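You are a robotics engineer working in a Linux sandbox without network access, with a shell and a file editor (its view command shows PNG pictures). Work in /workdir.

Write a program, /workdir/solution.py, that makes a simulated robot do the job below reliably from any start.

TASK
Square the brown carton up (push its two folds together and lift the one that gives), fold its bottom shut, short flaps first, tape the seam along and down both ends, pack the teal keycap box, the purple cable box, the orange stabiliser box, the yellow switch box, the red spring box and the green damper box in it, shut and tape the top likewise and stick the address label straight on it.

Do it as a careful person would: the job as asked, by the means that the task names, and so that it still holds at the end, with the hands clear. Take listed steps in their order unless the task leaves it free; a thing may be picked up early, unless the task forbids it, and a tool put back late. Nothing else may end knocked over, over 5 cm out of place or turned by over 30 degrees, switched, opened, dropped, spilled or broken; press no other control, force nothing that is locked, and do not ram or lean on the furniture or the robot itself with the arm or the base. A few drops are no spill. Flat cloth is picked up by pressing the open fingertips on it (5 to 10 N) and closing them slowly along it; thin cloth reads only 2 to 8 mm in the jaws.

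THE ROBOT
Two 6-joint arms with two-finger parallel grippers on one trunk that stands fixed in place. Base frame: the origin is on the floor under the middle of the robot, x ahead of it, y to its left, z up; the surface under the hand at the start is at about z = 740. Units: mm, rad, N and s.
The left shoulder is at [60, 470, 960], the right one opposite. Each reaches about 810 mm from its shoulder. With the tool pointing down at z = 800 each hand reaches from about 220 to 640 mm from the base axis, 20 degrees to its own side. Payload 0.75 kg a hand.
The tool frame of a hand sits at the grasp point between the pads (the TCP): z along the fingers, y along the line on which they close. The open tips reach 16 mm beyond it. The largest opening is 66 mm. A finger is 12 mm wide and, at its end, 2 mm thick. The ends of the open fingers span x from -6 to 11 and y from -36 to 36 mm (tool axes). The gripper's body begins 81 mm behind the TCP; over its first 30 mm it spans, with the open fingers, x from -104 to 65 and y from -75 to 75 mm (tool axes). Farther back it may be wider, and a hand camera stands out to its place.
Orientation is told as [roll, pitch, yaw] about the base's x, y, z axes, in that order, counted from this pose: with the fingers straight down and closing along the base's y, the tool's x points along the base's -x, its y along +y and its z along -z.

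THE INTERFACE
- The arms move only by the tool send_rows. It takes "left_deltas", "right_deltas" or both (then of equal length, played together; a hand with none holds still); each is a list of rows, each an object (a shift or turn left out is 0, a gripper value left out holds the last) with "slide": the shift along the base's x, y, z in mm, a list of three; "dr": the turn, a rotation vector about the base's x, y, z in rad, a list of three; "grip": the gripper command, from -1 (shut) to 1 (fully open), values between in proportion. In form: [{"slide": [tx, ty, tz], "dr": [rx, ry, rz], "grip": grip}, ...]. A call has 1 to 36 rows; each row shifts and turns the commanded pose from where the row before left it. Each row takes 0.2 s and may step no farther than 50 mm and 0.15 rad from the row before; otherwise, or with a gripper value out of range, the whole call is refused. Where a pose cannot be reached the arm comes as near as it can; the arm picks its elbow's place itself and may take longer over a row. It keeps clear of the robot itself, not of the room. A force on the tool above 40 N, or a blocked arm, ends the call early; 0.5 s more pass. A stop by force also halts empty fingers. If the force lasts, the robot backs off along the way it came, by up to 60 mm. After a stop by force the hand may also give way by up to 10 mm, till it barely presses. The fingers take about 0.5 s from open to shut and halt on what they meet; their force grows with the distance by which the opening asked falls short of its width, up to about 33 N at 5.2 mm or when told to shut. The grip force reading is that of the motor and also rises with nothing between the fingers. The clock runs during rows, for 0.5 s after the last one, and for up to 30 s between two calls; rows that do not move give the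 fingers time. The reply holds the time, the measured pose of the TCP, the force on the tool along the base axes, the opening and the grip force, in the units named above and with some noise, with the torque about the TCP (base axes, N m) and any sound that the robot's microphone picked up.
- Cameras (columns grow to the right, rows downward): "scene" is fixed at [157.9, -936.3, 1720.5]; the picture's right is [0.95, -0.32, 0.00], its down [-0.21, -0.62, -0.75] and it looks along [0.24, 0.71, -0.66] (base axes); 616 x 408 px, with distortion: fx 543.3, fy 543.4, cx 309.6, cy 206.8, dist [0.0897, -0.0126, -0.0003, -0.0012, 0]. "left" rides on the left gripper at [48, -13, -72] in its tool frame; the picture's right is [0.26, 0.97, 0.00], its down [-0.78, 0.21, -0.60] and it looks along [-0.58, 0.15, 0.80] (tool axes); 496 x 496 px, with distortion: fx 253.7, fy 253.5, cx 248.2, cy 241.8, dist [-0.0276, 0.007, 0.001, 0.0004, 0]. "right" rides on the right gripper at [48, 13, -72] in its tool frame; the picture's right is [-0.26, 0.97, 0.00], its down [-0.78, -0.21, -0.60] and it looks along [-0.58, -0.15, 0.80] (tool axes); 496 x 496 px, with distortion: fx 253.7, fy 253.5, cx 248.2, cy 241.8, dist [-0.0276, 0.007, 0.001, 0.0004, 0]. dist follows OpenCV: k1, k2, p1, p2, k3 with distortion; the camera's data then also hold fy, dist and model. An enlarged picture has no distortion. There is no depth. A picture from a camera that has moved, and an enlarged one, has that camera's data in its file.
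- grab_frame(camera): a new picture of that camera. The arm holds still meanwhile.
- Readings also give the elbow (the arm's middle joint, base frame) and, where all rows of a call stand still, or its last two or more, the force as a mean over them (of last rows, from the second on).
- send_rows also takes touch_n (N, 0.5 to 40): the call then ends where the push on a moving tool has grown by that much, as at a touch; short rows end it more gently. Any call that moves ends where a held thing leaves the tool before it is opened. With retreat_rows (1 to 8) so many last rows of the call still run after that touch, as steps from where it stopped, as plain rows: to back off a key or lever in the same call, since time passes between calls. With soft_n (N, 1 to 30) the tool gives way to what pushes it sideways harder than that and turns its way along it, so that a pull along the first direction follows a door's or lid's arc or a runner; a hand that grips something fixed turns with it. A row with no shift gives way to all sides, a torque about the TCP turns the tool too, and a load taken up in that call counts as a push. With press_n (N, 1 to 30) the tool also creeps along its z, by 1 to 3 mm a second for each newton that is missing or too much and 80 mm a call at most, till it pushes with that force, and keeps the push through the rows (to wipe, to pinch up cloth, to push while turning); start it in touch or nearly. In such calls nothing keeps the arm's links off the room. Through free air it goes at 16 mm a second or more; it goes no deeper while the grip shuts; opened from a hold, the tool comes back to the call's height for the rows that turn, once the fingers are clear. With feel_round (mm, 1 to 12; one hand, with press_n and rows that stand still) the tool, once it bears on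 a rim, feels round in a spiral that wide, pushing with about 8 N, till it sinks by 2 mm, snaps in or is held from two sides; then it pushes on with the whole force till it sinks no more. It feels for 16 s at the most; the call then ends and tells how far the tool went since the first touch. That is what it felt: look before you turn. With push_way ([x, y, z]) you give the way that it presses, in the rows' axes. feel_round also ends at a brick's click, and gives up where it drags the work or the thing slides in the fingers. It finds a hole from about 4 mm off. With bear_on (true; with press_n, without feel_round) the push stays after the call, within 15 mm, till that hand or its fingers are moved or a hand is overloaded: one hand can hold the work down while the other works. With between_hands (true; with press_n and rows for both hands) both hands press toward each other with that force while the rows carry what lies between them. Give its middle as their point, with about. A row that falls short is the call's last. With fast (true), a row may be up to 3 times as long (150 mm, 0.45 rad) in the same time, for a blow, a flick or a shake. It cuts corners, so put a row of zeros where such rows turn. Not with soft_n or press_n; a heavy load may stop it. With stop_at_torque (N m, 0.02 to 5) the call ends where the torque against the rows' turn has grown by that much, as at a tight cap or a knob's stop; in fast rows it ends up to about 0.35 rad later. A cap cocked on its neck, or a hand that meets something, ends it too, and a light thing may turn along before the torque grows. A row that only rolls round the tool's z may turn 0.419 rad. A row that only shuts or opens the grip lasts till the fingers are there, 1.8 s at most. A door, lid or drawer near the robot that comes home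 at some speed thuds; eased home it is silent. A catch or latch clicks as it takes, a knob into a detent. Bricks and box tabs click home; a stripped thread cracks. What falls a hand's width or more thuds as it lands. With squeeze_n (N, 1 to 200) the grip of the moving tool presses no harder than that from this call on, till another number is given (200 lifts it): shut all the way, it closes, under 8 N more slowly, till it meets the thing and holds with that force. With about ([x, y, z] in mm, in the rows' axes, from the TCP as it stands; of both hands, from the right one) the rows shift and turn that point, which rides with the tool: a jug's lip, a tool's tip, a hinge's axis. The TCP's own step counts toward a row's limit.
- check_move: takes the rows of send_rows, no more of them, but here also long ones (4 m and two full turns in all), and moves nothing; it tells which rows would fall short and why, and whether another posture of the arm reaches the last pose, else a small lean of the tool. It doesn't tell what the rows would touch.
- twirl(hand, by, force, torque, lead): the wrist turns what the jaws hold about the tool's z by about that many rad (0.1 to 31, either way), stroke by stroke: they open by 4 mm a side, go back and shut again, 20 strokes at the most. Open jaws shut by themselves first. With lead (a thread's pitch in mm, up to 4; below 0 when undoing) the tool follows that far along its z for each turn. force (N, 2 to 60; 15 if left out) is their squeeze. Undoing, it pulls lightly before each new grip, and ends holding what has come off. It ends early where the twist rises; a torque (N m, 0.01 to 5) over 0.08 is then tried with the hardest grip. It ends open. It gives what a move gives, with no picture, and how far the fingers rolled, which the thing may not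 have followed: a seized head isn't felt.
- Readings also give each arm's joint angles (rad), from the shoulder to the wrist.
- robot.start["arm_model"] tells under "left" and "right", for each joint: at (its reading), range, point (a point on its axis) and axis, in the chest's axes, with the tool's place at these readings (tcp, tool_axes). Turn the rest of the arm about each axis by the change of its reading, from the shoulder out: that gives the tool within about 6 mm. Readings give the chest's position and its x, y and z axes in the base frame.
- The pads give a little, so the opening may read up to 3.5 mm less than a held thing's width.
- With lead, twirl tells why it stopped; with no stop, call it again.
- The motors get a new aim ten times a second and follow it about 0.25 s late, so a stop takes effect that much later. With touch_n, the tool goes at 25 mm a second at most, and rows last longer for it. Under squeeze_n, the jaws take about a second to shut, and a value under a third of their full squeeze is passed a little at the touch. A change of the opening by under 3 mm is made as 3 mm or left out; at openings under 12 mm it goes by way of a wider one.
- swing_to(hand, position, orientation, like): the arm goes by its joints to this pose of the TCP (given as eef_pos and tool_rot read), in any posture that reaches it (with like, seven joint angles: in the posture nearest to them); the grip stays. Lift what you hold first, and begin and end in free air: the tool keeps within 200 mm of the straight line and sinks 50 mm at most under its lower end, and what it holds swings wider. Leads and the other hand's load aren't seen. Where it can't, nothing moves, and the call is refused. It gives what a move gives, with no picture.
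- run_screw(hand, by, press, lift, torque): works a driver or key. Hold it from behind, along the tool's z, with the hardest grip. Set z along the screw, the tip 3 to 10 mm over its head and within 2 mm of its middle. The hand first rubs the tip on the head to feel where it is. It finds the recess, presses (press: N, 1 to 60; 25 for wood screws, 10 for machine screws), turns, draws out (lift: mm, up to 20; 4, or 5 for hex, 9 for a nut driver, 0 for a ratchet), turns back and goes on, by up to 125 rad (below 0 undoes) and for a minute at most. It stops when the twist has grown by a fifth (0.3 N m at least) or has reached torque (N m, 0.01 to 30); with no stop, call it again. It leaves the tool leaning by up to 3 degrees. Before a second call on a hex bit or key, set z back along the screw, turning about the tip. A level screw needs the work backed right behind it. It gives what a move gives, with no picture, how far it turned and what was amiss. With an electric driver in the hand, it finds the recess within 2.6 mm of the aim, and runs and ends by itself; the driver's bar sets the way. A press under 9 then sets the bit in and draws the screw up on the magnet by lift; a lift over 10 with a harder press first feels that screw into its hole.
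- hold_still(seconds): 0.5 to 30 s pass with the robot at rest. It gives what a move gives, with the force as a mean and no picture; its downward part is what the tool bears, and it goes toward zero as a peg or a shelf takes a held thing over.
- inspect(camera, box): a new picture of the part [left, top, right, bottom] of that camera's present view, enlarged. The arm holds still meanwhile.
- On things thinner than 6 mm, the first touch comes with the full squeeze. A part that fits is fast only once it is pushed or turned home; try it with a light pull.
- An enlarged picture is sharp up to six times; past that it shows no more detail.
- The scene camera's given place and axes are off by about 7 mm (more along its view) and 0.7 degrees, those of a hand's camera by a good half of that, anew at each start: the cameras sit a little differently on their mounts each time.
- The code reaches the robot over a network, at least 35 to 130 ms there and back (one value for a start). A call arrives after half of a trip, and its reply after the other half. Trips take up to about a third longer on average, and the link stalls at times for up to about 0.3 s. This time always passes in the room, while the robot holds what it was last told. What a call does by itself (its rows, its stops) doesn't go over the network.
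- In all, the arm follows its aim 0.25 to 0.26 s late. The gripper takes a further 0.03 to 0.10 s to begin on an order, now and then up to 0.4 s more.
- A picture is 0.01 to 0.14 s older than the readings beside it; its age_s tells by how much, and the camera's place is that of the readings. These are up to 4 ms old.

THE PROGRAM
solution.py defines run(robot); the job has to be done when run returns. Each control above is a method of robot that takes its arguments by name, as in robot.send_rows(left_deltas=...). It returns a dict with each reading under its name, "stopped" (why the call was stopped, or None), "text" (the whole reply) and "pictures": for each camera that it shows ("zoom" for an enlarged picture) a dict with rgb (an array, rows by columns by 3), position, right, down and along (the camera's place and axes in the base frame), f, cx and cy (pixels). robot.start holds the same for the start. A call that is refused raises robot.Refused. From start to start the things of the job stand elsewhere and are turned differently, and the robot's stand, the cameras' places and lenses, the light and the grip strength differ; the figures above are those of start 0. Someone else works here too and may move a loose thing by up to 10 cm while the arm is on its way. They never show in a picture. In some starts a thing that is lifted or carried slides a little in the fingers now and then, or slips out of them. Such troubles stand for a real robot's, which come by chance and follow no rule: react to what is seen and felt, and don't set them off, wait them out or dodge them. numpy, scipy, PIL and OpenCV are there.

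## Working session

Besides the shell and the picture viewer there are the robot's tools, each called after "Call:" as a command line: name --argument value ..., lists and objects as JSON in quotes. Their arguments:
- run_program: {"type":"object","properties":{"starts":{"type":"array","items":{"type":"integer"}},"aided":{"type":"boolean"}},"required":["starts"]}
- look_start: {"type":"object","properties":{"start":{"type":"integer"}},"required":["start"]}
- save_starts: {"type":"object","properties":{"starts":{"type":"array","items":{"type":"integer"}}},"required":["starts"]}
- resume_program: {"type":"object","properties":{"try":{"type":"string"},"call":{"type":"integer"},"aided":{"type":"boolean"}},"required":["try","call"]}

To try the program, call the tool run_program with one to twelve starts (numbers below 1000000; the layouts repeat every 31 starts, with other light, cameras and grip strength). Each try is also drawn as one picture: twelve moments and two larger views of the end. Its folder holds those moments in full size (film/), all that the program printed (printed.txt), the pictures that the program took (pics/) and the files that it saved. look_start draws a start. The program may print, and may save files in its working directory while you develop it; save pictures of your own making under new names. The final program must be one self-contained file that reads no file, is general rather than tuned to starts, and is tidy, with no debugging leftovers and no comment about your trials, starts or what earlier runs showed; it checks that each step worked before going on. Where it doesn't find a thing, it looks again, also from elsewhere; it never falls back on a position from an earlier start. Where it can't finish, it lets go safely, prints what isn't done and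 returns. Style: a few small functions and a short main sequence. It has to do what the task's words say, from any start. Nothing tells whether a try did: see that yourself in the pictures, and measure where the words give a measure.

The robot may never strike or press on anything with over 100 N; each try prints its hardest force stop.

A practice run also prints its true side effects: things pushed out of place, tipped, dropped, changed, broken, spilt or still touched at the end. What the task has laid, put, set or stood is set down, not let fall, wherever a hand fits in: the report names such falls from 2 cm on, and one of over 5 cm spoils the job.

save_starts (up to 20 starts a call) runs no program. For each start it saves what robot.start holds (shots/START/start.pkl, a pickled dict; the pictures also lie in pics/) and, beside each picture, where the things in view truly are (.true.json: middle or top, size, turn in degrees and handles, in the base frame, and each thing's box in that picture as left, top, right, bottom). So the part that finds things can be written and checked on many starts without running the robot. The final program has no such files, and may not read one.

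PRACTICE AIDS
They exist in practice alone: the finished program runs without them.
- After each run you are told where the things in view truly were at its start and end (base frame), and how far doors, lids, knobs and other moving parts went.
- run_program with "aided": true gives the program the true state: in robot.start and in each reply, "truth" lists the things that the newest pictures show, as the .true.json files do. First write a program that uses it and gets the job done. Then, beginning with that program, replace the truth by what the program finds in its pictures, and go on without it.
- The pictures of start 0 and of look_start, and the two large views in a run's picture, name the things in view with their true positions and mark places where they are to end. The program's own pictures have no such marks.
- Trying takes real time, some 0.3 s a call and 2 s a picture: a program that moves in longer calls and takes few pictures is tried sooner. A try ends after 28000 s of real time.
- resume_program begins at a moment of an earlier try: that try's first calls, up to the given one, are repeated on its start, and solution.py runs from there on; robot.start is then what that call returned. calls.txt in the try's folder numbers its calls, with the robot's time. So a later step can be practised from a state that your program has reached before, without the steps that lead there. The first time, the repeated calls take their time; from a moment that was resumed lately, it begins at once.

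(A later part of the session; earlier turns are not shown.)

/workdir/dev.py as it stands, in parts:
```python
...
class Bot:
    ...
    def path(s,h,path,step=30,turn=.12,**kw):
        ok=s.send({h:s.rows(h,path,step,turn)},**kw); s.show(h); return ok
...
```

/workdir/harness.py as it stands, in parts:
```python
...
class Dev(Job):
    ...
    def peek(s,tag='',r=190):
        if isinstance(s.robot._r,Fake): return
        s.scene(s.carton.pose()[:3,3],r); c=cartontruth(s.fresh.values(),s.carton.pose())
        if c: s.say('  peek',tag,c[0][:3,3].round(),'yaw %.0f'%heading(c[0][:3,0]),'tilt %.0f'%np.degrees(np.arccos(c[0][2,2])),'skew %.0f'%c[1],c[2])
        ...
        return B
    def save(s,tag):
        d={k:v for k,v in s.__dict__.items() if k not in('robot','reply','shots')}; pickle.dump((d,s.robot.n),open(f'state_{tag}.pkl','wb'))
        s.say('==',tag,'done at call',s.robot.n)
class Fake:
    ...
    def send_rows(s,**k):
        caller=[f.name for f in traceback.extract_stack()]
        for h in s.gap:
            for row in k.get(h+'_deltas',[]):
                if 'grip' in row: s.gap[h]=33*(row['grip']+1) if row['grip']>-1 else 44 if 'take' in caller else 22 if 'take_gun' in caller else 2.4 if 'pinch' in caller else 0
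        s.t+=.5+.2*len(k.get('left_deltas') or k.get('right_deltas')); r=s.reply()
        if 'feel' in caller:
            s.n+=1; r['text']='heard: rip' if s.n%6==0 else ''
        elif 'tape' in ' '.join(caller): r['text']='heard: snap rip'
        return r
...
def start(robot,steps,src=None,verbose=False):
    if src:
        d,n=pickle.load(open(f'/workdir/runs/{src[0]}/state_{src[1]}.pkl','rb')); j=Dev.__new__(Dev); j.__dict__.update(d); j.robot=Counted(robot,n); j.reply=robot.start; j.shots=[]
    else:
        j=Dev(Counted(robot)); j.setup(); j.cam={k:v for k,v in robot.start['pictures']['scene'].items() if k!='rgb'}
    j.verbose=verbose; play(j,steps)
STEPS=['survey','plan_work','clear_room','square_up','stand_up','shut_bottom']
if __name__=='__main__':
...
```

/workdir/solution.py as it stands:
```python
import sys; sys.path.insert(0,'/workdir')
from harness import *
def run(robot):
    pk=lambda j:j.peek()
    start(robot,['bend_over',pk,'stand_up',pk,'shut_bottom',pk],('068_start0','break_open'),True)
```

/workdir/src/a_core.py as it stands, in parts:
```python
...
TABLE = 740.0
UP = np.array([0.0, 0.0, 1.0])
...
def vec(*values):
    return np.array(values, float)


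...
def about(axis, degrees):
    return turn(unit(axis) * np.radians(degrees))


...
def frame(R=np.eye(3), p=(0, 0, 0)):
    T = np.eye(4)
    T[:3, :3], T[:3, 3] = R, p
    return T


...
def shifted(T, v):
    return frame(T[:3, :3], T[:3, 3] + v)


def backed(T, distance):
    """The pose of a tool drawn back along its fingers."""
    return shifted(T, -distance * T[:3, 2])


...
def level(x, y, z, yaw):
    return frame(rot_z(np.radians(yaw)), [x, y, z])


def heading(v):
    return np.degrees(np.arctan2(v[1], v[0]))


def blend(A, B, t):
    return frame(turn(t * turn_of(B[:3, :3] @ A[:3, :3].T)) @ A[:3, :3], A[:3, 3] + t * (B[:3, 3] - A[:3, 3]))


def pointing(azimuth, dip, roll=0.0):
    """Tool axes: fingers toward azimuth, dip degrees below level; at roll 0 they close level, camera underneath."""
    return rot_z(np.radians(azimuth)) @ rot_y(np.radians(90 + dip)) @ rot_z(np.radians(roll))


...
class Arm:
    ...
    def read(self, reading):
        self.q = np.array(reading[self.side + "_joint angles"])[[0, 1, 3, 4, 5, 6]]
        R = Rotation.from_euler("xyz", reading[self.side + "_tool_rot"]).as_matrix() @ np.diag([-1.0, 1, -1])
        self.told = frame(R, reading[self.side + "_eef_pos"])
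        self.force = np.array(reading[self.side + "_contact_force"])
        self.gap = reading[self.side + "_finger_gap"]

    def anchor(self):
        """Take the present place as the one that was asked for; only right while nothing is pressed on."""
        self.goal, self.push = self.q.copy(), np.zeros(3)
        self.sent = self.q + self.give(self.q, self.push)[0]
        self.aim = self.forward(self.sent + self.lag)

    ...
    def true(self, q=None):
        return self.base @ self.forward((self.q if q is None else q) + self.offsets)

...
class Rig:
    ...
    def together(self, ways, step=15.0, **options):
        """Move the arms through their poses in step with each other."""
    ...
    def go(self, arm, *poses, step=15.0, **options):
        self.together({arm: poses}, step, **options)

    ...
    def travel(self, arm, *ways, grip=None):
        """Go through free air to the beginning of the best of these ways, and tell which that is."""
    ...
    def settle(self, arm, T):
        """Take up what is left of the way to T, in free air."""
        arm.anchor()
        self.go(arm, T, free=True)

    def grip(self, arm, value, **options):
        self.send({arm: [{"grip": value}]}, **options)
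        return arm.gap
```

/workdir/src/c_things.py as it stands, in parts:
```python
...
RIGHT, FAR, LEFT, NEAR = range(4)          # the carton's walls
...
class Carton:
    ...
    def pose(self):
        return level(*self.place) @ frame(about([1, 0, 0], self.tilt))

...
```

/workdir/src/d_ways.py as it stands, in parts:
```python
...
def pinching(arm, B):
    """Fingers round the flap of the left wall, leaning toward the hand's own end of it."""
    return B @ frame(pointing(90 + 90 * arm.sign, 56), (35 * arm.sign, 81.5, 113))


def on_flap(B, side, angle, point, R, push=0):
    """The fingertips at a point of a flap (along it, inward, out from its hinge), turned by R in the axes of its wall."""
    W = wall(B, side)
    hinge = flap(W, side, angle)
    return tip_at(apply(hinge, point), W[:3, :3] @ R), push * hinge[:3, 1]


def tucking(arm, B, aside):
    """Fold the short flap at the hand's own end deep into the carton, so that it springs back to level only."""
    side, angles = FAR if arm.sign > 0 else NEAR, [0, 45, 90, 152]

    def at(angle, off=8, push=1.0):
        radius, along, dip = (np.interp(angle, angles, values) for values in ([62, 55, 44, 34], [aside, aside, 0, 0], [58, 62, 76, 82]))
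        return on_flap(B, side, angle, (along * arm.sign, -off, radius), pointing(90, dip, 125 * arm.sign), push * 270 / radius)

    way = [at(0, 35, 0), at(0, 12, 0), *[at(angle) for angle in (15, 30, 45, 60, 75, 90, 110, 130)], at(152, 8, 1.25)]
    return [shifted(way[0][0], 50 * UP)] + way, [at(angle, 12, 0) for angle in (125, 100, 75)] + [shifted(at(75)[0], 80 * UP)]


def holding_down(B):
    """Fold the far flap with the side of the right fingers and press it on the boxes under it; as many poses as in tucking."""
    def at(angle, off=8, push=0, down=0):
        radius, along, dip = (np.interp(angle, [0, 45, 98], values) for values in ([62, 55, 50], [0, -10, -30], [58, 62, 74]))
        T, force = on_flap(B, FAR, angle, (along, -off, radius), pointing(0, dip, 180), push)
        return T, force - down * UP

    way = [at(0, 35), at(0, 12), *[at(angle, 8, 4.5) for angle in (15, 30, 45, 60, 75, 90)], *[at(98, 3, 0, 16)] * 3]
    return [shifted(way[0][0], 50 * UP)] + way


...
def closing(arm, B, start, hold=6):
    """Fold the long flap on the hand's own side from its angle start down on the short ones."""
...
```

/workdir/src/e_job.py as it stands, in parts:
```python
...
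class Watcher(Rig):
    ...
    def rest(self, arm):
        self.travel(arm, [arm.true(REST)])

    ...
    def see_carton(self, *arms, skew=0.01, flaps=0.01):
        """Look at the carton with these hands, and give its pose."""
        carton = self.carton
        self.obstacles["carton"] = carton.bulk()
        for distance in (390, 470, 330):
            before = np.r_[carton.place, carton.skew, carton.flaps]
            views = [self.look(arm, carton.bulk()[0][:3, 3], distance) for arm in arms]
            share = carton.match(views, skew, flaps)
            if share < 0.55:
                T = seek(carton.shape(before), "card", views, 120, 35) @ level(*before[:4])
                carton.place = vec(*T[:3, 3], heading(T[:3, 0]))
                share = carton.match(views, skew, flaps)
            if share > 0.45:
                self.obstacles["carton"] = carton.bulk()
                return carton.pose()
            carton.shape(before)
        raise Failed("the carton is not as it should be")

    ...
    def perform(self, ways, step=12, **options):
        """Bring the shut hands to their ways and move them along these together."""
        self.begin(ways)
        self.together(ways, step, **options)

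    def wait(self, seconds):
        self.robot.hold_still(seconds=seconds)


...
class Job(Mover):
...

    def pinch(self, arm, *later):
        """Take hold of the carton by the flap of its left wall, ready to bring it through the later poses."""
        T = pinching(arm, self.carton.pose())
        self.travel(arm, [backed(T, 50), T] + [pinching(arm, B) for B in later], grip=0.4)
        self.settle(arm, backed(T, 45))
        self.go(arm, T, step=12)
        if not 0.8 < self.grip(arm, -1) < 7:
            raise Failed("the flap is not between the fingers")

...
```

Call:
resume_program --try "runs/068_start0" --call 54 --aided true

```text
start 0: the program ran to its end; ended at 284 s after 68 calls; force stops 0; side effects: none; picture: runs/069_start0/film.png
truly, at the start (base frame, mm): brown carton middle [476.0, 90.0, 742.0], turned -90.0 degrees; teal keycap box middle [350.0, 297.0, 758.0], turned -171.0 degrees; brown carton inside top [434.0, 90.0, 823.0], turned -90.0 degrees; purple cable box middle [675.0, 276.0, 758.0], turned -111.0 degrees; orange stabiliser box middle [565.0, 276.0, 758.0], turned -35.0 degrees; yellow switch box middle [327.0, 436.0, 758.0], turned 48.0 degrees; red spring box middle [566.0, 486.0, 758.0], turned 163.0 degrees; green damper box middle [657.0, 169.0, 758.0], turned -115.0 degrees; address label middle [561.0, -400.0, 815.0], turned -90.0 degrees; brown carton back bottom flap middle [387.0, -70.0, 751.0], turned to 0.0 degrees (shut 90.0, open 0.0); brown carton front bottom flap middle [387.0, 90.0, 742.0], turned to 0.0 degrees (shut 90.0, open 0.0); brown carton left bottom flap middle [391.0, 125.0, 748.0], turned to 0.0 degrees (shut 90.0, open 0.0); brown carton right bottom flap middle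 [391.0, -105.0, 745.0], turned to -0.0 degrees (shut 90.0, open 0.0); brown carton back wall middle [476.0, -70.0, 751.0], turned to 178.0 degrees (shut 90.0, open 0.0); brown carton left wall middle [476.0, 125.0, 748.0], turned to 2.0 degrees (shut 90.0, open 0.0); brown carton right wall middle [476.0, -105.0, 745.0], turned to 2.0 degrees (shut 90.0, open 0.0)
truly, at the end (base frame, mm): brown carton middle [302.0, -84.0, 869.0], turned -16.0 degrees; teal keycap box middle [394.0, 474.0, 758.0], turned 90.0 degrees; brown carton inside top [325.0, -6.0, 911.0], turned -16.0 degrees; purple cable box middle [675.0, 276.0, 758.0], turned -111.0 degrees; orange stabiliser box middle [565.0, 276.0, 758.0], turned -35.0 degrees; yellow switch box middle [327.0, 436.0, 758.0], turned 48.0 degrees; red spring box middle [566.0, 486.0, 758.0], turned 163.0 degrees; green damper box middle [657.0, 169.0, 758.0], turned -115.0 degrees; address label middle [561.0, -400.0, 815.0], turned -90.0 degrees; brown carton front bottom flap middle [302.0, -84.0, 958.0], turned to 1.4 degrees (shut 90.0, open 0.0); brown carton left bottom flap middle [261.0, -10.0, 954.0], turned to -1.2 degrees (shut 90.0, open 0.0); brown carton left wall middle [261.0, -11.0, 869.0], turned to 44.6 degrees (shut 90.0, open 0.0); brown carton back bottom flap middle [443.0, -5.0, 958.0], turned to 1.4 degrees (shut 90.0, open 0.0); brown carton right bottom flap middle [484.0, -79.0, 954.0], turned to -1.3 degrees (shut 90.0, open 0.0); brown carton front top flap middle [302.0, -84.0, 780.0], turned to 0.1 degrees (shut 90.0, open 0.0); brown carton back wall middle [443.0, -4.0, 869.0], turned to 135.4 degrees (shut 90.0, open 0.0)
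truly, parts that move: brown carton back bottom flap turns from 90 (shut) to 0 (open) degrees: 0 at the start, -2.3 to 2.2 on the way, 1.4 at the end; brown carton front bottom flap turns from 90 (shut) to 0 (open) degrees: 0 at the start, 0 to 1.5 on the way, 1.4 at the end; brown carton left bottom flap turns from 90 (shut) to 0 (open) degrees: 0 at the start, -3.4 to 1.3 on the way, -1.2 at the end; brown carton right bottom flap turns from 90 (shut) to 0 (open) degrees: -0 at the start, -4.7 to 1.4 on the way, -1.3 at the end; brown carton back wall turns from 90 (shut) to 0 (open) degrees: 178 at the start, 45 to 178 on the way, 135.4 at the end; brown carton left wall turns from 90 (shut) to 0 (open) degrees: 2 at the start, 2 to 120.6 on the way, 44.6 at the end; brown carton right wall turns from 90 (shut) to 0 (open) degrees: 2 at the start, 2 to 135 on the way, 44.6 at the end; brown carton left top flap turns from 90 (shut) to 0 (open) degrees: 0 at the start, 0 to 0 on the way, -0 at the end
 5.] F [10.  7.  1.] gap 39.4
  200      r [ 293. -127. 1097.] err [-0. -2. -4.] F [7. 8. 4.] gap 66.0
  200   carton [390.  17. 871. -91.] skew 89 [-0. -0.  0. 92.] [0.81] | err [ 1.61 -3.84  2.4 ] [-0.01  0.13 -0.28] skew 89 bb0 bt0 fb0 lb1
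  205      r [ 419. -133. 1026.] err [ 2.  1. -1.] F [-3. -3.  0.] gap 0.0
  211      r [391. -76. 904.] err [ 3. -0. 15.] F [ 2.  8. 15.] gap 0.0
  220      r [ 396.  -55. 1018.] err [-2. -1.  2.] F [-7. -7. -5.] gap 0.0
  224      r [ 354. -420. 1142.] err [ 1.  1. -1.] F [5. 1. 5.] gap 0.0
  228      l [390.  67. 978.] err [ 0.  1. -2.] F [-2.  6. -2.] gap 2.4
  230      l [390.  66. 970.] err [ 1. -0.  2.] F [ 0. -0.  5.] gap 2.4
  233      l [ 353.   82. 1027.] err [-1.  1. -0.] F [ 1. -1. -5.] gap 39.4
  233 == stand_up done at call 96
  233   peek  [351.   1. 869.] yaw -21 tilt 0 skew 74 bb0 fb0 lb1 rb1
  236      l [ 290.  125. 1100.] err [-0.  0. -1.] F [ 1. -1. -5.] gap 66.0
  239      r [ 283. -162. 1097.] err [-0. -1. -3.] F [-5. -6. -5.] gap 66.0
  242      l [ 264.  166. 1165.] err [ 1.  0. -0.] F [ 1. -0. -5.] gap 66.0
  243      r [ 255. -201. 1166.] err [0. 1. 2.] F [-1.  1. -5.] gap 66.0
  243   carton [357.   1. 869. -22.] skew 90 [-1. 92.  6. 92.] [0.32, 0.42, 0.37, 0.47] | err [ 6.38 -0.53  0.34] [ 0.03 -0.06 -0.45] skew 74 bb0 fb0 ft0 lb1 rb1
  249      l [413. 137. 991.] err [ 2.  0. -1.] F [-6.  3.  1.] gap 0.0
  254      r [ 303. -135.  991.] err [ 1.  1. -1.] F [0. 1. 3.] gap 0.0
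  258      l [363.  24. 915.] err [-2.  3. -7.] F [1. 2. 2.] gap 0.0
  258      r [348. -24. 915.] err [-1. -4. -8.] F [-2. -8.  3.] gap 0.0
  266      l [ 395.   99. 1001.] err [-2. -1.  1.] F [-0. -1. -5.] gap 0.0
  266      r [ 317.  -98. 1000.] err [-0.  0.  1.] F [ 4.  7. -2.] gap 0.0
  269      l [ 265.  149. 1089.] err [-0.  1.  0.] F [ 1. -1. -4.] gap 66.0
  275      r [ 259. -156. 1081.] err [-0. -2. -1.] F [3. 4. 0.] gap 66.0
  278      l [ 238.  189. 1151.] err [-1. -1. -0.] F [-0. -0. -5.] gap 66.0
  279      r [ 233. -194. 1143.] err [-0.  2. -2.] F [ 0.  2. -4.] gap 66.0
  282      l [ 288.  116. 1042.] err [ 3. -1.  0.] F [-1. -1.  4.] gap 66.0
  284      r [ 277. -122. 1038.] err [-2.  1.  4.] F [0. 0. 4.] gap 66.0
  284   carton [357.   1. 869. -22.] skew 90 [50. 92. 50. 92.] [0.16, 0.16, 0.26, 0.34, 0.0, 0.11] | err [32.46  6.43  0.35] [ 0.03 -0.03 -5.63] skew 45 bb1 fb1 ft0 lb-1 rb-1
  284 FAILED Failed('the carton is not as it should be') see_carton:94 < see_carton:77 < shut_bottom:339 < play:141
```

```bash
cd /workdir; head -42 runs/069_start0/printed.txt | cut -c1-170
```

```text
  112      l [411. 249. 785.] err [ 0. -1. -1.] F [ 2. -0.  3.] gap 0.0
  115      r [ 416. -117.  883.] err [ 0.  1. -1.] F [2. 1. 3.] gap 49.9
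  122      l [410. 172. 745.] err [-2.  0. -1.] F [-4.  5.  3.] gap 0.0
  122      r [412. -36. 897.] err [-2.  2.  3.] F [8. 7. 2.] gap 49.9
  123      r [412. -28. 895.] err [-2. -2.  3.] F [-5. -8. 15.] gap 51.4
  126      l [409. 372. 862.] err [-0.  1.  1.] F [-1. -0. -6.] gap 0.0
  130      r [413.  43. 848.] err [ 0. -2.  2.] F [ -6. -11.  11.] gap 49.4
  139      r [414. -74. 936.] err [-1.  1. -0.] F [ 8.  7. -2.] gap 49.7
  142      l [ 304.  175. 1059.] err [1. 1. 0.] F [ 2. -1. -3.] gap 66.0
  146      r [ 314. -105. 1056.] err [ 0. -1. -2.] F [-5. -8. -5.] gap 65.8
  146   carton [419.  48. 825. -89.] skew 91 [-0. -0.  0.  0.] [0.7] | err [ 2.65 -3.29  1.03] [-0.08 -0.07 -0.19] skew 91 
  146 == bend_over done at call 66
  146   peek  [416.  52. 824.] yaw -89 tilt 90 skew 91 
  153      r [279.  -9. 910.] err [-1.  1.  3.] F [2. 2. 6.] gap 46.8
  155      r [285.  -8. 903.] err [ 0. -1. -3.] F [-1. -3.  3.] gap 46.8
  156      r [322.  17. 906.] err [ 1. -1. -0.] F [-2. -6.  3.] gap 46.8
  163      r [468. -15. 980.] err [ 1. -2.  1.] F [-11.  -8.  -3.] gap 2.4
  164      r [471. -15. 975.] err [ 4. -1.  8.] F [ 8.  4. 14.] gap 2.4
  166      l [ 284.  158. 1100.] err [-0. -1. -2.] F [-4.  8. -5.] gap 66.0
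  166   carton [391.  24. 869. -90.] skew 87 [-0. -0.  0.  0.] [0.89] | err [ 3.11 -1.98  0.16] [-0.01  0.02 -0.2 ] skew 87 bb0 bt0 fb0
  171      l [ 422.  173. 1025.] err [-0. -1. -0.] F [-7.  3. -2.] gap 0.0
  177      l [395. 115. 902.] err [ 4. -1. 15.] F [-2. -8. 21.] gap 0.0
  186      l [ 401.   97. 1016.] err [-1.  2.  2.] F [-1. -0. -5.] gap 0.0
  191      l [ 472.   79. 1007.] err [-1. -1. -2.] F [-10.   6.  -1.] gap 45.8
  192      l [ 475.   78. 1006.] err [2. 1. 1.] F [-9.  7. -3.] gap 45.8
  194      l [473.  51. 969.] err [ 0. -0.  2.] F [0. 0. 4.] gap 45.8
  198      r [ 466.  -52. 1031.] err [-3.  1.  5.] F [10.  7.  1.] gap 39.4
  200      r [ 293. -127. 1097.] err [-0. -2. -4.] F [7. 8. 4.] gap 66.0
  200   carton [390.  17. 871. -91.] skew 89 [-0. -0.  0. 92.] [0.81] | err [ 1.61 -3.84  2.4 ] [-0.01  0.13 -0.28] skew 89 bb0 bt0 fb0 lb1
  205      r [ 419. -133. 1026.] err [ 2.  1. -1.] F [-3. -3.  0.] gap 0.0
  211      r [391. -76. 904.] err [ 3. -0. 15.] F [ 2.  8. 15.] gap 0.0
  220      r [ 396.  -55. 1018.] err [-2. -1.  2.] F [-7. -7. -5.] gap 0.0
  224      r [ 354. -420. 1142.] err [ 1.  1. -1.] F [5. 1. 5.] gap 0.0
  228      l [390.  67. 978.] err [ 0.  1. -2.] F [-2.  6. -2.] gap 2.4
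  230      l [390.  66. 970.] err [ 1. -0.  2.] F [ 0. -0.  5.] gap 2.4
  233      l [ 353.   82. 1027.] err [-1.  1. -0.] F [ 1. -1. -5.] gap 39.4
  233 == stand_up done at call 96
  233   peek  [351.   1. 869.] yaw -21 tilt 0 skew 74 bb0 fb0 lb1 rb1
  236      l [ 290.  125. 1100.] err [-0.  0. -1.] F [ 1. -1. -5.] gap 66.0
  239      r [ 283. -162. 1097.] err [-0. -1. -3.] F [-5. -6. -5.] gap 66.0
  242      l [ 264.  166. 1165.] err [ 1.  0. -0.] F [ 1. -0. -5.] gap 66.0
  243      r [ 255. -201. 1166.] err [0. 1. 2.] F [-1.  1. -5.] gap 66.0
```

View /workdir/runs/069_start0/film.png

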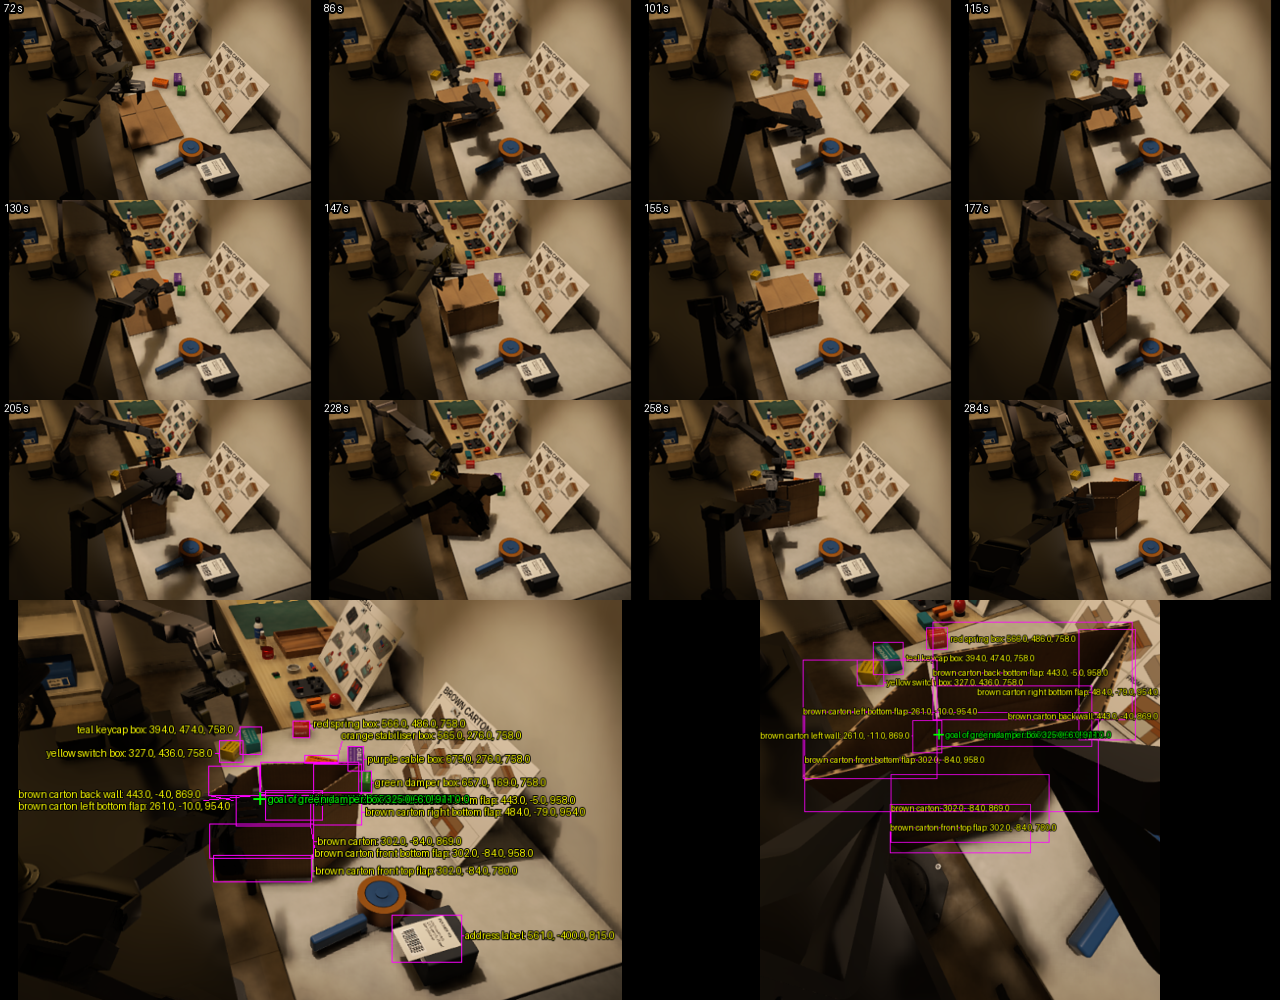

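```bash
cd /workdir; for r in 037 039; do echo "#### $r"; tail -n +4 runs/${r}_start0/solution.py | cut -c1-220; done; for r in 038 039 047; do echo "### $r"; cut -c1-150 runs/${r}_start0/printed.txt | head -48; done
```

```text
#### 037
    b=Dev(robot,'033'); L,R=b.arms; b.quiet=True; R.point=TIP
    b.mem['K']=frame(about(UP,-4),[438,55,824]); K,th=seecarton(b)
    b.go(R,tip_at([330,-250,960],pointing(60,60,90)),step=30,free=True)
    h=80
    yaw0=np.arctan2(K[1,0],K[0,0]); goal=vec(410,30)
    def at(t,c):
        f=t*np.pi/2; return frame(rot_z(yaw0+t*(D(15)-yaw0))@rot_y(f),[*(K[:2,3]+t*(goal-K[:2,3])),740+c+130*np.sin(f)+(h+3)*np.cos(f)])
    Hs=[frame(pointing(az,0,roll),vec(-113,10,h+1.5)) for az,roll in ((-42,90),)]
    back=lambda d: frame(p=[0,0,-d])
    n=b.travel(L,*[[shifted(K@H@back(75),[0,40,60]),K@H@back(70),K@H]+[at(t,15)@H for t in np.linspace(.1,1,10)]+[at(1,0)@H@back(60)] for H in Hs],grip=.5); H=Hs[n]; b.show(L); print(n,np.degrees(L.q).round())
    b.go(L,K@H@back(70),free=True); b.show(L); b.around([330,80,900],110); b.go(L,K@H,step=12); b.around([330,80,900],110); b.show(L); print(b.grip(L,-1)); seecarton(b)
    for ts in ((.1,.2,.3),(.4,.5,.6),(.7,.8,.9,1)):
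        b.go(L,*[at(t,12)@H for t in ts],step=15); b.show(L); seecarton(b); print(np.degrees(L.q).round())
    b.go(L,at(1,0)@H,step=6); b.show(L); seecarton(b)
    b.grip(L,0.2); b.go(L,at(1,0)@H@back(60)); seecarton(b); b.around([410,20,860],200)
#### 039
    b=Dev(robot,'037'); L,R=b.arms; b.quiet=True
    K,th=seecarton(b); B,yaw=standing(K); Q=B[:3,:3]
    def flap(s,f,r,off=4):
        f=D(f); return apply(B,[0,s*(115-r*np.sin(f)+off*np.cos(f)),K[2,3]+44+r*np.cos(f)+off*np.sin(f)])
    rr=lambda f: np.interp(f,[0,45,90],[65,58,42])
    def T(A,f,off=4):
        s=-A.sign; return tip_at(flap(s,f,rr(f),off),Q@pointing(-90*s,np.interp(f,[0,45,90,135],[25,25,38,52]),0))
    for A in (L,R): b.travel(A,[T(A,0,45)]+[T(A,f) for f in range(0,150,15)],grip=-1); b.show(A)
    for a,c in ((0,46),(60,91),(105,121),(135,151)):
        b.play({A:A.line([T(A,f) for f in range(a,c,15)],12) for A in (L,R)}); b.show(L); b.show(R); seecarton(b)
    b.around([410,20,930],170)
    b.wait(2)
    b.play({A:A.line([T(A,f) for f in (120,90,60)]+[T(A,0,45)],20) for A in (L,R)}); seecarton(b)
    b.wait(10); seecarton(b); b.around([410,20,930],170)
### 038
resumed at 113.7 114.0
    K [419.  18. 869.] top [-0.  0. -1.] left az 105 th 88 e0.5 bb=-1 fb=0 lb=0 rb=0
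t117.2 l tip [380. 170. 984.] err [0. 0. 0.] F [-0. -0.  2.] gap 0.0
t120.3 l tip [399.  91. 953.] err [-1. -1. -2.] F [-7.  6. -2.] gap 0.0
    K [429. -25. 869.] top [-0.  0. -1.] left az 105 th 88 e0.5 bb=-1 fb=0 lb=0 lt=0 rb=0
t122.7 l tip [404.  73. 916.] err [-0. -1. -1.] F [-7.  7. -0.] gap 0.0
    K [433. -45. 869.] top [-0.  0. -1.] left az 106 th 87 e0.6 bb=-1 fb=0 lb=1 lt=0 rb=0
t124.7 l tip [402.  76. 890.] err [-1. -3.  1.] F [ 1. -1.  4.] gap 0.0
    K [434. -46. 869.] top [-0.  0. -1.] left az 105 th 87 e0.6 bb=-1 fb=0 lb=1 lt=0 rb=0
t126.8 l tip [398.  94. 869.] err [-1. -3.  2.] F [ 7. -6. -2.] gap 0.0
    K [434. -46. 869.] top [-0.  0. -1.] left az 105 th 87 e0.6 bb=-1 fb=0 lb=1 lt=0 rb=0
    K [434. -46. 869.] top [-0.  0. -1.] left az 105 th 87 e0.5 bb=-1 fb=0 lb=1 lt=0 rb=0
t138.9 r tip [ 460. -129.  996.] err [0. 0. 0.] F [-9. -2.  8.] gap 0.0
t142.1 r tip [441. -59. 944.] err [  2.  -4. -11.] F [-6. -4.  4.] gap 0.0
    K [442. -47. 869.] top [-0. -0. -1.] left az 105 th 87 e0.6 bb=-1 fb=0 lb=1 rb=48
t144.5 r tip [442. -44. 926.] err [ 8. -8.  9.] F [ -7. -14.  16.] gap 0.0
    K [439. -31. 869.] top [-0.  0. -1.] left az 104 th 83 e0.5 bb=-4 fb=1 lb=1 rb=51
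    K [433. -67. 869.] top [-0. -0. -1.] left az 111 th 85 e0.5 bb=-1 fb=0 lb=1 rb=20
    K [433. -67. 869.] top [-0. -0. -1.] left az 111 th 85 e0.5 bb=-1 fb=0 lb=1 rb=20
### 039
resumed at 113.7 114.0
    K [420.  18. 869.] top [ 0.  0. -1.] left az 105 th 88 e0.5 bb=-1 bt=0 fb=0 lb=0 rb=0
t119.7 l tip [378. 172. 978.] err [0. 0. 0.] F [-0.  1.  1.] gap 0.0
t126.1 r tip [ 461. -137.  976.] err [0. 0. 0.] F [-8. -4.  0.] gap 0.0
t129.2 l tip [402.  93. 960.] err [2. 1. 3.] F [-6.  7.  4.] gap 0.0
t129.2 r tip [447. -61. 962.] err [ 7. -5.  5.] F [-3. -8.  4.] gap 0.0
    K [419.  21. 869.] top [-0. -0. -1.] left az 105 th 87 e0.5 bb=-1 fb=0 lb=39 rb=40 rt=0
t131.3 l tip [404.  85. 927.] err [ 3. -4. 10.] F [-2.  2.  7.] gap 0.0
t131.3 r tip [440. -47. 932.] err [ 2.  5. 15.] F [-5. -5. 10.] gap 0.0
    K [419.  21. 869.] top [-0. -0. -1.] left az 105 th 87 e0.6 bb=-1 fb=0 lb=74 rb=78 rt=0
t133.3 l tip [400.  88. 902.] err [ 0. -4.  6.] F [-5.  4.  5.] gap 0.0
t133.3 r tip [440. -51. 903.] err [1. 5. 8.] F [-8. -4.  4.] gap 0.0
    K [418.  21. 869.] top [-0. -0. -1.] left az 105 th 88 e0.5 bb=-1 fb=0 lb=109 rb=117 rt=0
t135.1 l tip [398.  96. 890.] err [ 2. -9. 12.] F [ 10. -14.   4.] gap 0.0
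t135.1 r tip [441. -56. 892.] err [-2. 14. 14.] F [ 1.  9. 12.] gap 0.0
    K [419.  21. 869.] top [-0. -0. -1.] left az 105 th 88 e0.6 bb=-1 lb=128 lt=0 rb=130 rt=0
    K [419.  21. 869.] top [-0.  0. -1.] left az 105 th 88 e0.6 bb=-1 fb=0 lb=73 lt=0 rb=75 rt=0
    K [419.  21. 869.] top [-0.  0. -1.] left az 105 th 88 e0.6 bb=-1 fb=0 lb=73 lt=0 rb=75 rt=0
### 047
resumed at 138.5 138.2
    K [440. -16. 869.] top [-0. -0. -1.] left az 151 th 88 e0.6 bb=-22 fb=-23 lb=0 rb=0
t138.2 l tip [ 310.   62. 1014.] err [-0. -1. -0.] F [-2.  6. -1.] gap 0.0
t138.2 r tip [ 585.  -78. 1015.] err [0. 0. 0.] F [-10.  -5.  -2.] gap 0.0
[4, 4] [7, 7]
t141.2 l tip [347.  38. 971.] err [-4. -1. -1.] F [-8. 10. -2.] gap 0.0
t141.2 r tip [546. -62. 976.] err [ 5. -7.  4.] F [10.  3. -0.] gap 0.0
    K [440. -18. 869.] top [-0. -0. -1.] left az 150 th 85 e0.6 bb=-22 fb=-23 lb=12 rb=14
t142.8 l tip [360.  31. 964.] err [-3. -1. -2.] F [-6.  9. -2.] gap 0.0
t142.8 r tip [533. -53. 973.] err [ 5. -5.  7.] F [ 4. -1.  0.] gap 0.0
    K [420. -48. 869.] top [-0.  0. -1.] left az 169 th 60 e0.5 bb=-22 fb=-23 lb=6 rb=21
t144.5 l tip [370.  26. 958.] err [-3. -0.  2.] F [-7. 10.  0.] gap 0.0
t144.5 r tip [522. -47. 961.] err [ 4. -5.  5.] F [-3. -5.  3.] gap 0.0
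    K [407. -42. 869.] top [ 0.  0. -1.] left az 173 th 55 e0.5 bb=-23 fb=-23 lb=3 rb=20
t146.1 l tip [374.  24. 947.] err [-4. -0.  4.] F [-6.  5.  4.] gap 0.0
t146.1 r tip [518. -43. 949.] err [ 5. -3.  6.] F [-3. -6.  1.] gap 0.0
    K [399. -36. 869.] top [-0. -0. -1.] left az 174 th 47 e0.6 bb=-29 fb=-23 lb=5 rb=19
```

```bash
cd /workdir; python3 - <<'E'
p='src/d_ways.py'; s=open(p).read()
a=s.index("def tucking"); b=s.index("def holding_down")
s=s[:a]+'''def tucking(arm, B):
    """Fold the short flap at the hand's own end deep into the carton, so that it springs back to level only."""
    def at(angle, off=6, push=1.0):
        radius, dip = (np.interp(angle, [0, 45, 90, 152], values) for values in ([62, 55, 44, 34], [28, 32, 52, 82]))
        return on_flap(B, FAR if arm.sign > 0 else NEAR, angle, (0, -off, radius), pointing(90, dip, 90 * arm.sign), push * 270 / radius)

    way = [at(0, 35, 0), at(0, 10, 0), *[at(angle) for angle in (10, 25, 45, 60, 75, 90, 110, 130, 152)]]
    return way, [at(angle, 10, 0) for angle in (125, 100, 75)] + [shifted(at(75)[0], 80 * UP)]


'''+s[b:]
open(p,'w').write(s)
p='src/e_job.py'; s=open(p).read()
a=s.index("    def pinch(")
s=s[:a]+'''    def stand(self, arm, goal):
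        """Take the carton by a long flap and carry it, just clear of the table, till it stands bottom up at goal."""
        carton, way = self.carton, []
        for t in np.linspace(0, 1, 9):
            tilt, T = carton.tilt * (1 - t), blend(level(*carton.place), goal, t)
            T[2, 3] = TABLE + 12 + 129 * np.cos(np.radians(tilt)) + 83 * np.sin(np.radians(tilt))
            way.append(pinching(arm, T @ frame(about([1, 0, 0], tilt))))
        T = pinching(arm, carton.pose())
        self.travel(arm, [backed(T, 50), T] + way, grip=0.4)
        self.settle(arm, backed(T, 45))
        self.go(arm, T, step=12)
        if 0.8 < self.grip(arm, -1) < 7:
            self.go(arm, *way)
            self.go(arm, pinching(arm, goal), step=6)
            carton.place, carton.tilt = vec(*goal[:3, 3], heading(goal[:3, 0])), 0
        self.grip(arm, 0.2)
        arm.anchor()
        self.go(arm, backed(arm.true(), 70), free=True)

    def fold(self, ways, seconds):
        """Bend two flaps at once and hold them till the creases have set."""
        self.perform({arm: way for arm, (way, _) in ways.items()})
        self.wait(seconds)
        self.together({arm: back for arm, (_, back) in ways.items()}, free=True)

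    def shut_bottom(self):
        carton = self.carton
        self.stand(self.right, self.standing)
        B = self.see_carton(*self.arms, skew=4)
        self.fold({arm: tucking(arm, B) for arm in self.arms}, 5)
        carton.flaps[[NEAR, FAR]] = 92
        self.see_carton(*self.arms, skew=4)
        self.rest(self.right)
        self.stand(self.left, self.taping)
        B = self.see_carton(*self.arms, skew=3, flaps=vec(8, 0.01, 8, 0.01))
        self.fold({arm: closing(arm, B, 0) for arm in self.arms}, 4)
        carton.flaps[[RIGHT, LEFT]] = 50
        self.see_carton(*self.arms, skew=3, flaps=vec(15, 0.01, 15, 0.01))
'''
s=s.replace("if share < 0.55:","if share < 0.6:").replace("if share > 0.45:\n                self.obstacles","if share > 0.55:\n                self.obstacles")
open(p,'w').write(s)
p='harness.py'; s=open(p).read()
s=s.replace("'stand_up',","").replace("2.4 if 'pinch' in caller","2.4 if 'stand' in caller")
s=s.replace("    def save(s,tag):","    def wait(s,seconds):\n        super().wait(seconds)\n        if s.verbose: s.peek('held')\n    def save(s,tag):")
open(p,'w').write(s)
E
cat > solution.py <<'E'
import sys; sys.path.insert(0,'/workdir')
from harness import *
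def run(robot):
    pk=lambda j:j.peek()
    start(robot,['shut_bottom',pk],('069_start0','bend_over'),True)
E
python3 harness.py 0,8,18
```

```text
--- start 0
      ! break_open:242>perform:104 {'rthings': -2}
      ! shut_bottom:310>stand:295 {'rjump': 3}
      ! fold:304>perform:104 {'lcarton': 3, 'rcarton': 3}
      ! shut_bottom:312>fold:306 {'lcarton': 3, 'rcarton': 3}
  243 END
--- start 8
      ! break_open:242>perform:104 {'rthings': -2}
      ! square_up:278>bend_over:262 {'lcarton': 3}
      ! square_up:278>bend_over:264 {'lcarton': 3}
      ! shut_bottom:310>stand:295 {'rjump': 3}
      ! fold:304>perform:104 {'lcarton': 3, 'rcarton': 3}
      ! shut_bottom:312>fold:306 {'lcarton': 3, 'rcarton': 3}
  258 END
--- start 18
      ! carry:168>take:137 {'rlimit': 9}
      ! carry:168>take:139 {'rlimit': 9}
      ! break_open:242>perform:104 {'rthings': -2}
      ! shut_bottom:310>stand:295 {'rjump': 5}
      ! fold:304>perform:104 {'lcarton': 3, 'rcarton': 3}
      ! shut_bottom:312>fold:306 {'lcarton': 3, 'rcarton': 3}
  298 END
```

Call:
resume_program --try "runs/069_start0" --call 66 --aided true

```text
start 0: the program ran to its end; ended at 263 s after 46 calls; force stops 0; side effects: none; picture: runs/070_start0/film.png
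truly, at the start (base frame, mm): brown carton middle [476.0, 90.0, 742.0], turned -90.0 degrees; teal keycap box middle [350.0, 297.0, 758.0], turned -171.0 degrees; brown carton inside top [434.0, 90.0, 823.0], turned -90.0 degrees; purple cable box middle [675.0, 276.0, 758.0], turned -111.0 degrees; orange stabiliser box middle [565.0, 276.0, 758.0], turned -35.0 degrees; yellow switch box middle [327.0, 436.0, 758.0], turned 48.0 degrees; red spring box middle [566.0, 486.0, 758.0], turned 163.0 degrees; green damper box middle [657.0, 169.0, 758.0], turned -115.0 degrees; address label middle [561.0, -400.0, 815.0], turned -90.0 degrees; brown carton back bottom flap middle [387.0, -70.0, 751.0], turned to 0.0 degrees (shut 90.0, open 0.0); brown carton front bottom flap middle [387.0, 90.0, 742.0], turned to 0.0 degrees (shut 90.0, open 0.0); brown carton left bottom flap middle [391.0, 125.0, 748.0], turned to 0.0 degrees (shut 90.0, open 0.0); brown carton right bottom flap middle [391.0, -105.0, 745.0], turned to -0.0 degrees (shut 90.0, open 0.0); brown carton back wall middle [476.0, -70.0, 751.0], turned to 178.0 degrees (shut 90.0, open 0.0); brown carton left wall middle [476.0, 125.0, 748.0], turned to 2.0 degrees (shut 90.0, open 0.0); brown carton right wall middle [476.0, -105.0, 745.0], turned to 2.0 degrees (shut 90.0, open 0.0)
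truly, at the end (base frame, mm): brown carton middle [354.0, -94.0, 869.0], turned -21.0 degrees; teal keycap box middle [394.0, 474.0, 758.0], turned 90.0 degrees; purple cable box middle [675.0, 276.0, 758.0], turned -111.0 degrees; orange stabiliser box middle [565.0, 276.0, 758.0], turned -35.0 degrees; yellow switch box middle [327.0, 436.0, 758.0], turned 48.0 degrees; red spring box middle [566.0, 486.0, 758.0], turned 163.0 degrees; green damper box middle [657.0, 169.0, 758.0], turned -115.0 degrees; address label middle [561.0, -400.0, 815.0], turned -90.0 degrees; brown carton front bottom flap middle [365.0, -65.0, 942.0], turned to 51.7 degrees (shut 90.0, open 0.0); brown carton back bottom flap middle [407.0, 26.0, 942.0], turned to 51.7 degrees (shut 90.0, open 0.0); brown carton left bottom flap middle [315.0, 7.0, 914.0], turned to 89.3 degrees (shut 90.0, open 0.0); brown carton left wall middle [277.0, 23.0, 869.0], turned to 87.6 degrees (shut 90.0, open 0.0); brown carton back wall middle [419.0, 56.0, 869.0], turned to 92.4 degrees (shut 90.0, open 0.0); brown carton right bottom flap middle [458.0, -46.0, 914.0], turned to 89.1 degrees (shut 90.0, open 0.0); brown carton front top flap middle [354.0, -94.0, 780.0], turned to 0.9 degrees (shut 90.0, open 0.0); brown carton right wall middle [495.0, -62.0, 869.0], turned to 87.6 degrees (shut 90.0, open 0.0)
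truly, parts that move: brown carton back bottom flap turns from 90 (shut) to 0 (open) degrees: 0 at the start, -2.1 to 90.3 on the way, 51.7 at the end; brown carton front bottom flap turns from 90 (shut) to 0 (open) degrees: 0 at the start, 0 to 90.3 on the way, 51.7 at the end; brown carton left bottom flap turns from 90 (shut) to 0 (open) degrees: 0 at the start, 0 to 148.6 on the way, 89.3 at the end; brown carton right bottom flap turns from 90 (shut) to 0 (open) degrees: -0 at the start, -0 to 149.3 on the way, 89.1 at the end; brown carton back wall turns from 90 (shut) to 0 (open) degrees: 178 at the start, 45 to 178 on the way, 92.4 at the end; brown carton left wall turns from 90 (shut) to 0 (open) degrees: 2 at the start, 2 to 97.1 on the way, 87.6 at the end; brown carton right wall turns from 90 (shut) to 0 (open) degrees: 2 at the start, 2 to 135 on the way, 87.6 at the end; brown carton back top flap turns from 90 (shut) to 0 (open) degrees: 0 at the start, 0 to 0.3 on the way, 0.3 at the end
1.] F [-1.  0.  3.] gap 0.0
  182      r [ 392. -129.  975.] err [ 1. -1. -1.] F [1. 1. 4.] gap 0.0
  188      l [390. 117. 886.] err [ 1.  2. -1.] F [-5.  2.  1.] gap 0.0
  188      r [390. -75. 885.] err [ 1. -3. -2.] F [-7. -3. -0.] gap 0.0
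  193   peek held [386.  26. 869.] yaw -89 tilt 0 skew 88 lb148 rb149
  198      l [ 389.   92. 1013.] err [ 0. -0.  1.] F [-0.  0. -5.] gap 0.0
  198      r [ 387.  -48. 1013.] err [-2.  1.  1.] F [ 2.  2. -4.] gap 0.0
  201      l [ 289.  160. 1103.] err [1. 1. 1.] F [ 2. -2. -3.] gap 66.0
  205      r [ 292. -128. 1103.] err [ 0. -1.  2.] F [ 0. -0. -5.] gap 66.0
  205   carton [389.  24. 870. -90.] skew 88 [-0. 92. -0. 92.] [0.88] | err [ 2.93 -1.45  1.38] [ 0.07 -0.01 -0.24] skew 88 bb0 fb0 lb88 rb89
  209      r [ 355. -420. 1141.] err [ 1.  1. -2.] F [5. 2. 6.] gap 66.0
  211      l [ 471.   80. 1008.] err [ 1. -1. -2.] F [-7.  4. -1.] gap 46.1
  212      l [ 469.   78. 1001.] err [-1. -1. -5.] F [11. -6.  3.] gap 46.1
  214      l [471.  54. 973.] err [1. 1. 5.] F [-8.  8. -1.] gap 46.1
  219      l [388.  67. 983.] err [-1.  1.  3.] F [-4.  8. -3.] gap 2.4
  221      l [390.  67. 974.] err [0. 1. 6.] F [-0. -1.  4.] gap 2.4
  224      l [ 353.   81. 1031.] err [ 1.  0. -0.] F [ 1. -0. -6.] gap 39.4
  227      l [ 290.  124. 1102.] err [-3. -0.  0.] F [ 0. -1. -5.] gap 66.0
  230      r [ 285. -162. 1099.] err [-0. -0. -2.] F [-4. -6. -6.] gap 66.0
  230   carton [386. -19. 870. -22.] skew 88 [ 1. 92. -0. 92.] [0.75] | err [ 3.18 -1.59  1.17] [-0.03 -0.04 -0.56] skew 88 bb0 fb0 lb88 rb88
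  235      l [445. 118. 991.] err [ 4.  1. -1.] F [-9.  3.  0.] gap 0.0
  241      r [ 333. -155.  994.] err [1. 0. 1.] F [-0.  2.  4.] gap 0.0
  245      l [392.   1. 924.] err [-2. -0.  1.] F [-3.  4.  8.] gap 0.0
  245      r [378. -39. 925.] err [-0.  1.  2.] F [-4. -4.  8.] gap 0.0
  250   peek held [383. -18. 869.] yaw -21 tilt 0 skew 88 bb90 fb90 lb90 rb90
  253      l [ 424.   80. 1002.] err [-2. -1.  1.] F [ 1. -2. -4.] gap 0.0
  253      r [ 346. -116. 1002.] err [-0.  2.  1.] F [ 6.  6. -1.] gap 0.0
  256      l [ 294.  125. 1091.] err [1. 0. 1.] F [ 2. -3. -2.] gap 66.0
  263      r [ 281. -169. 1082.] err [-0. -2. -1.] F [ 4.  5. -0.] gap 66.0
  263   carton [387. -21. 870. -22.] skew 88 [53. 92. 52. 92.] [0.78] | err [ 4.4  -2.45  0.95] [ 0.07 -0.03 -0.53] skew 88 bb51 fb51 ft0 lb89 rb89
  263 == shut_bottom done at call 111
  263   peek  [383. -18. 869.] yaw -21 tilt 0 skew 88 bb51 fb51 ft0 lb89 rb89
  263 END
```

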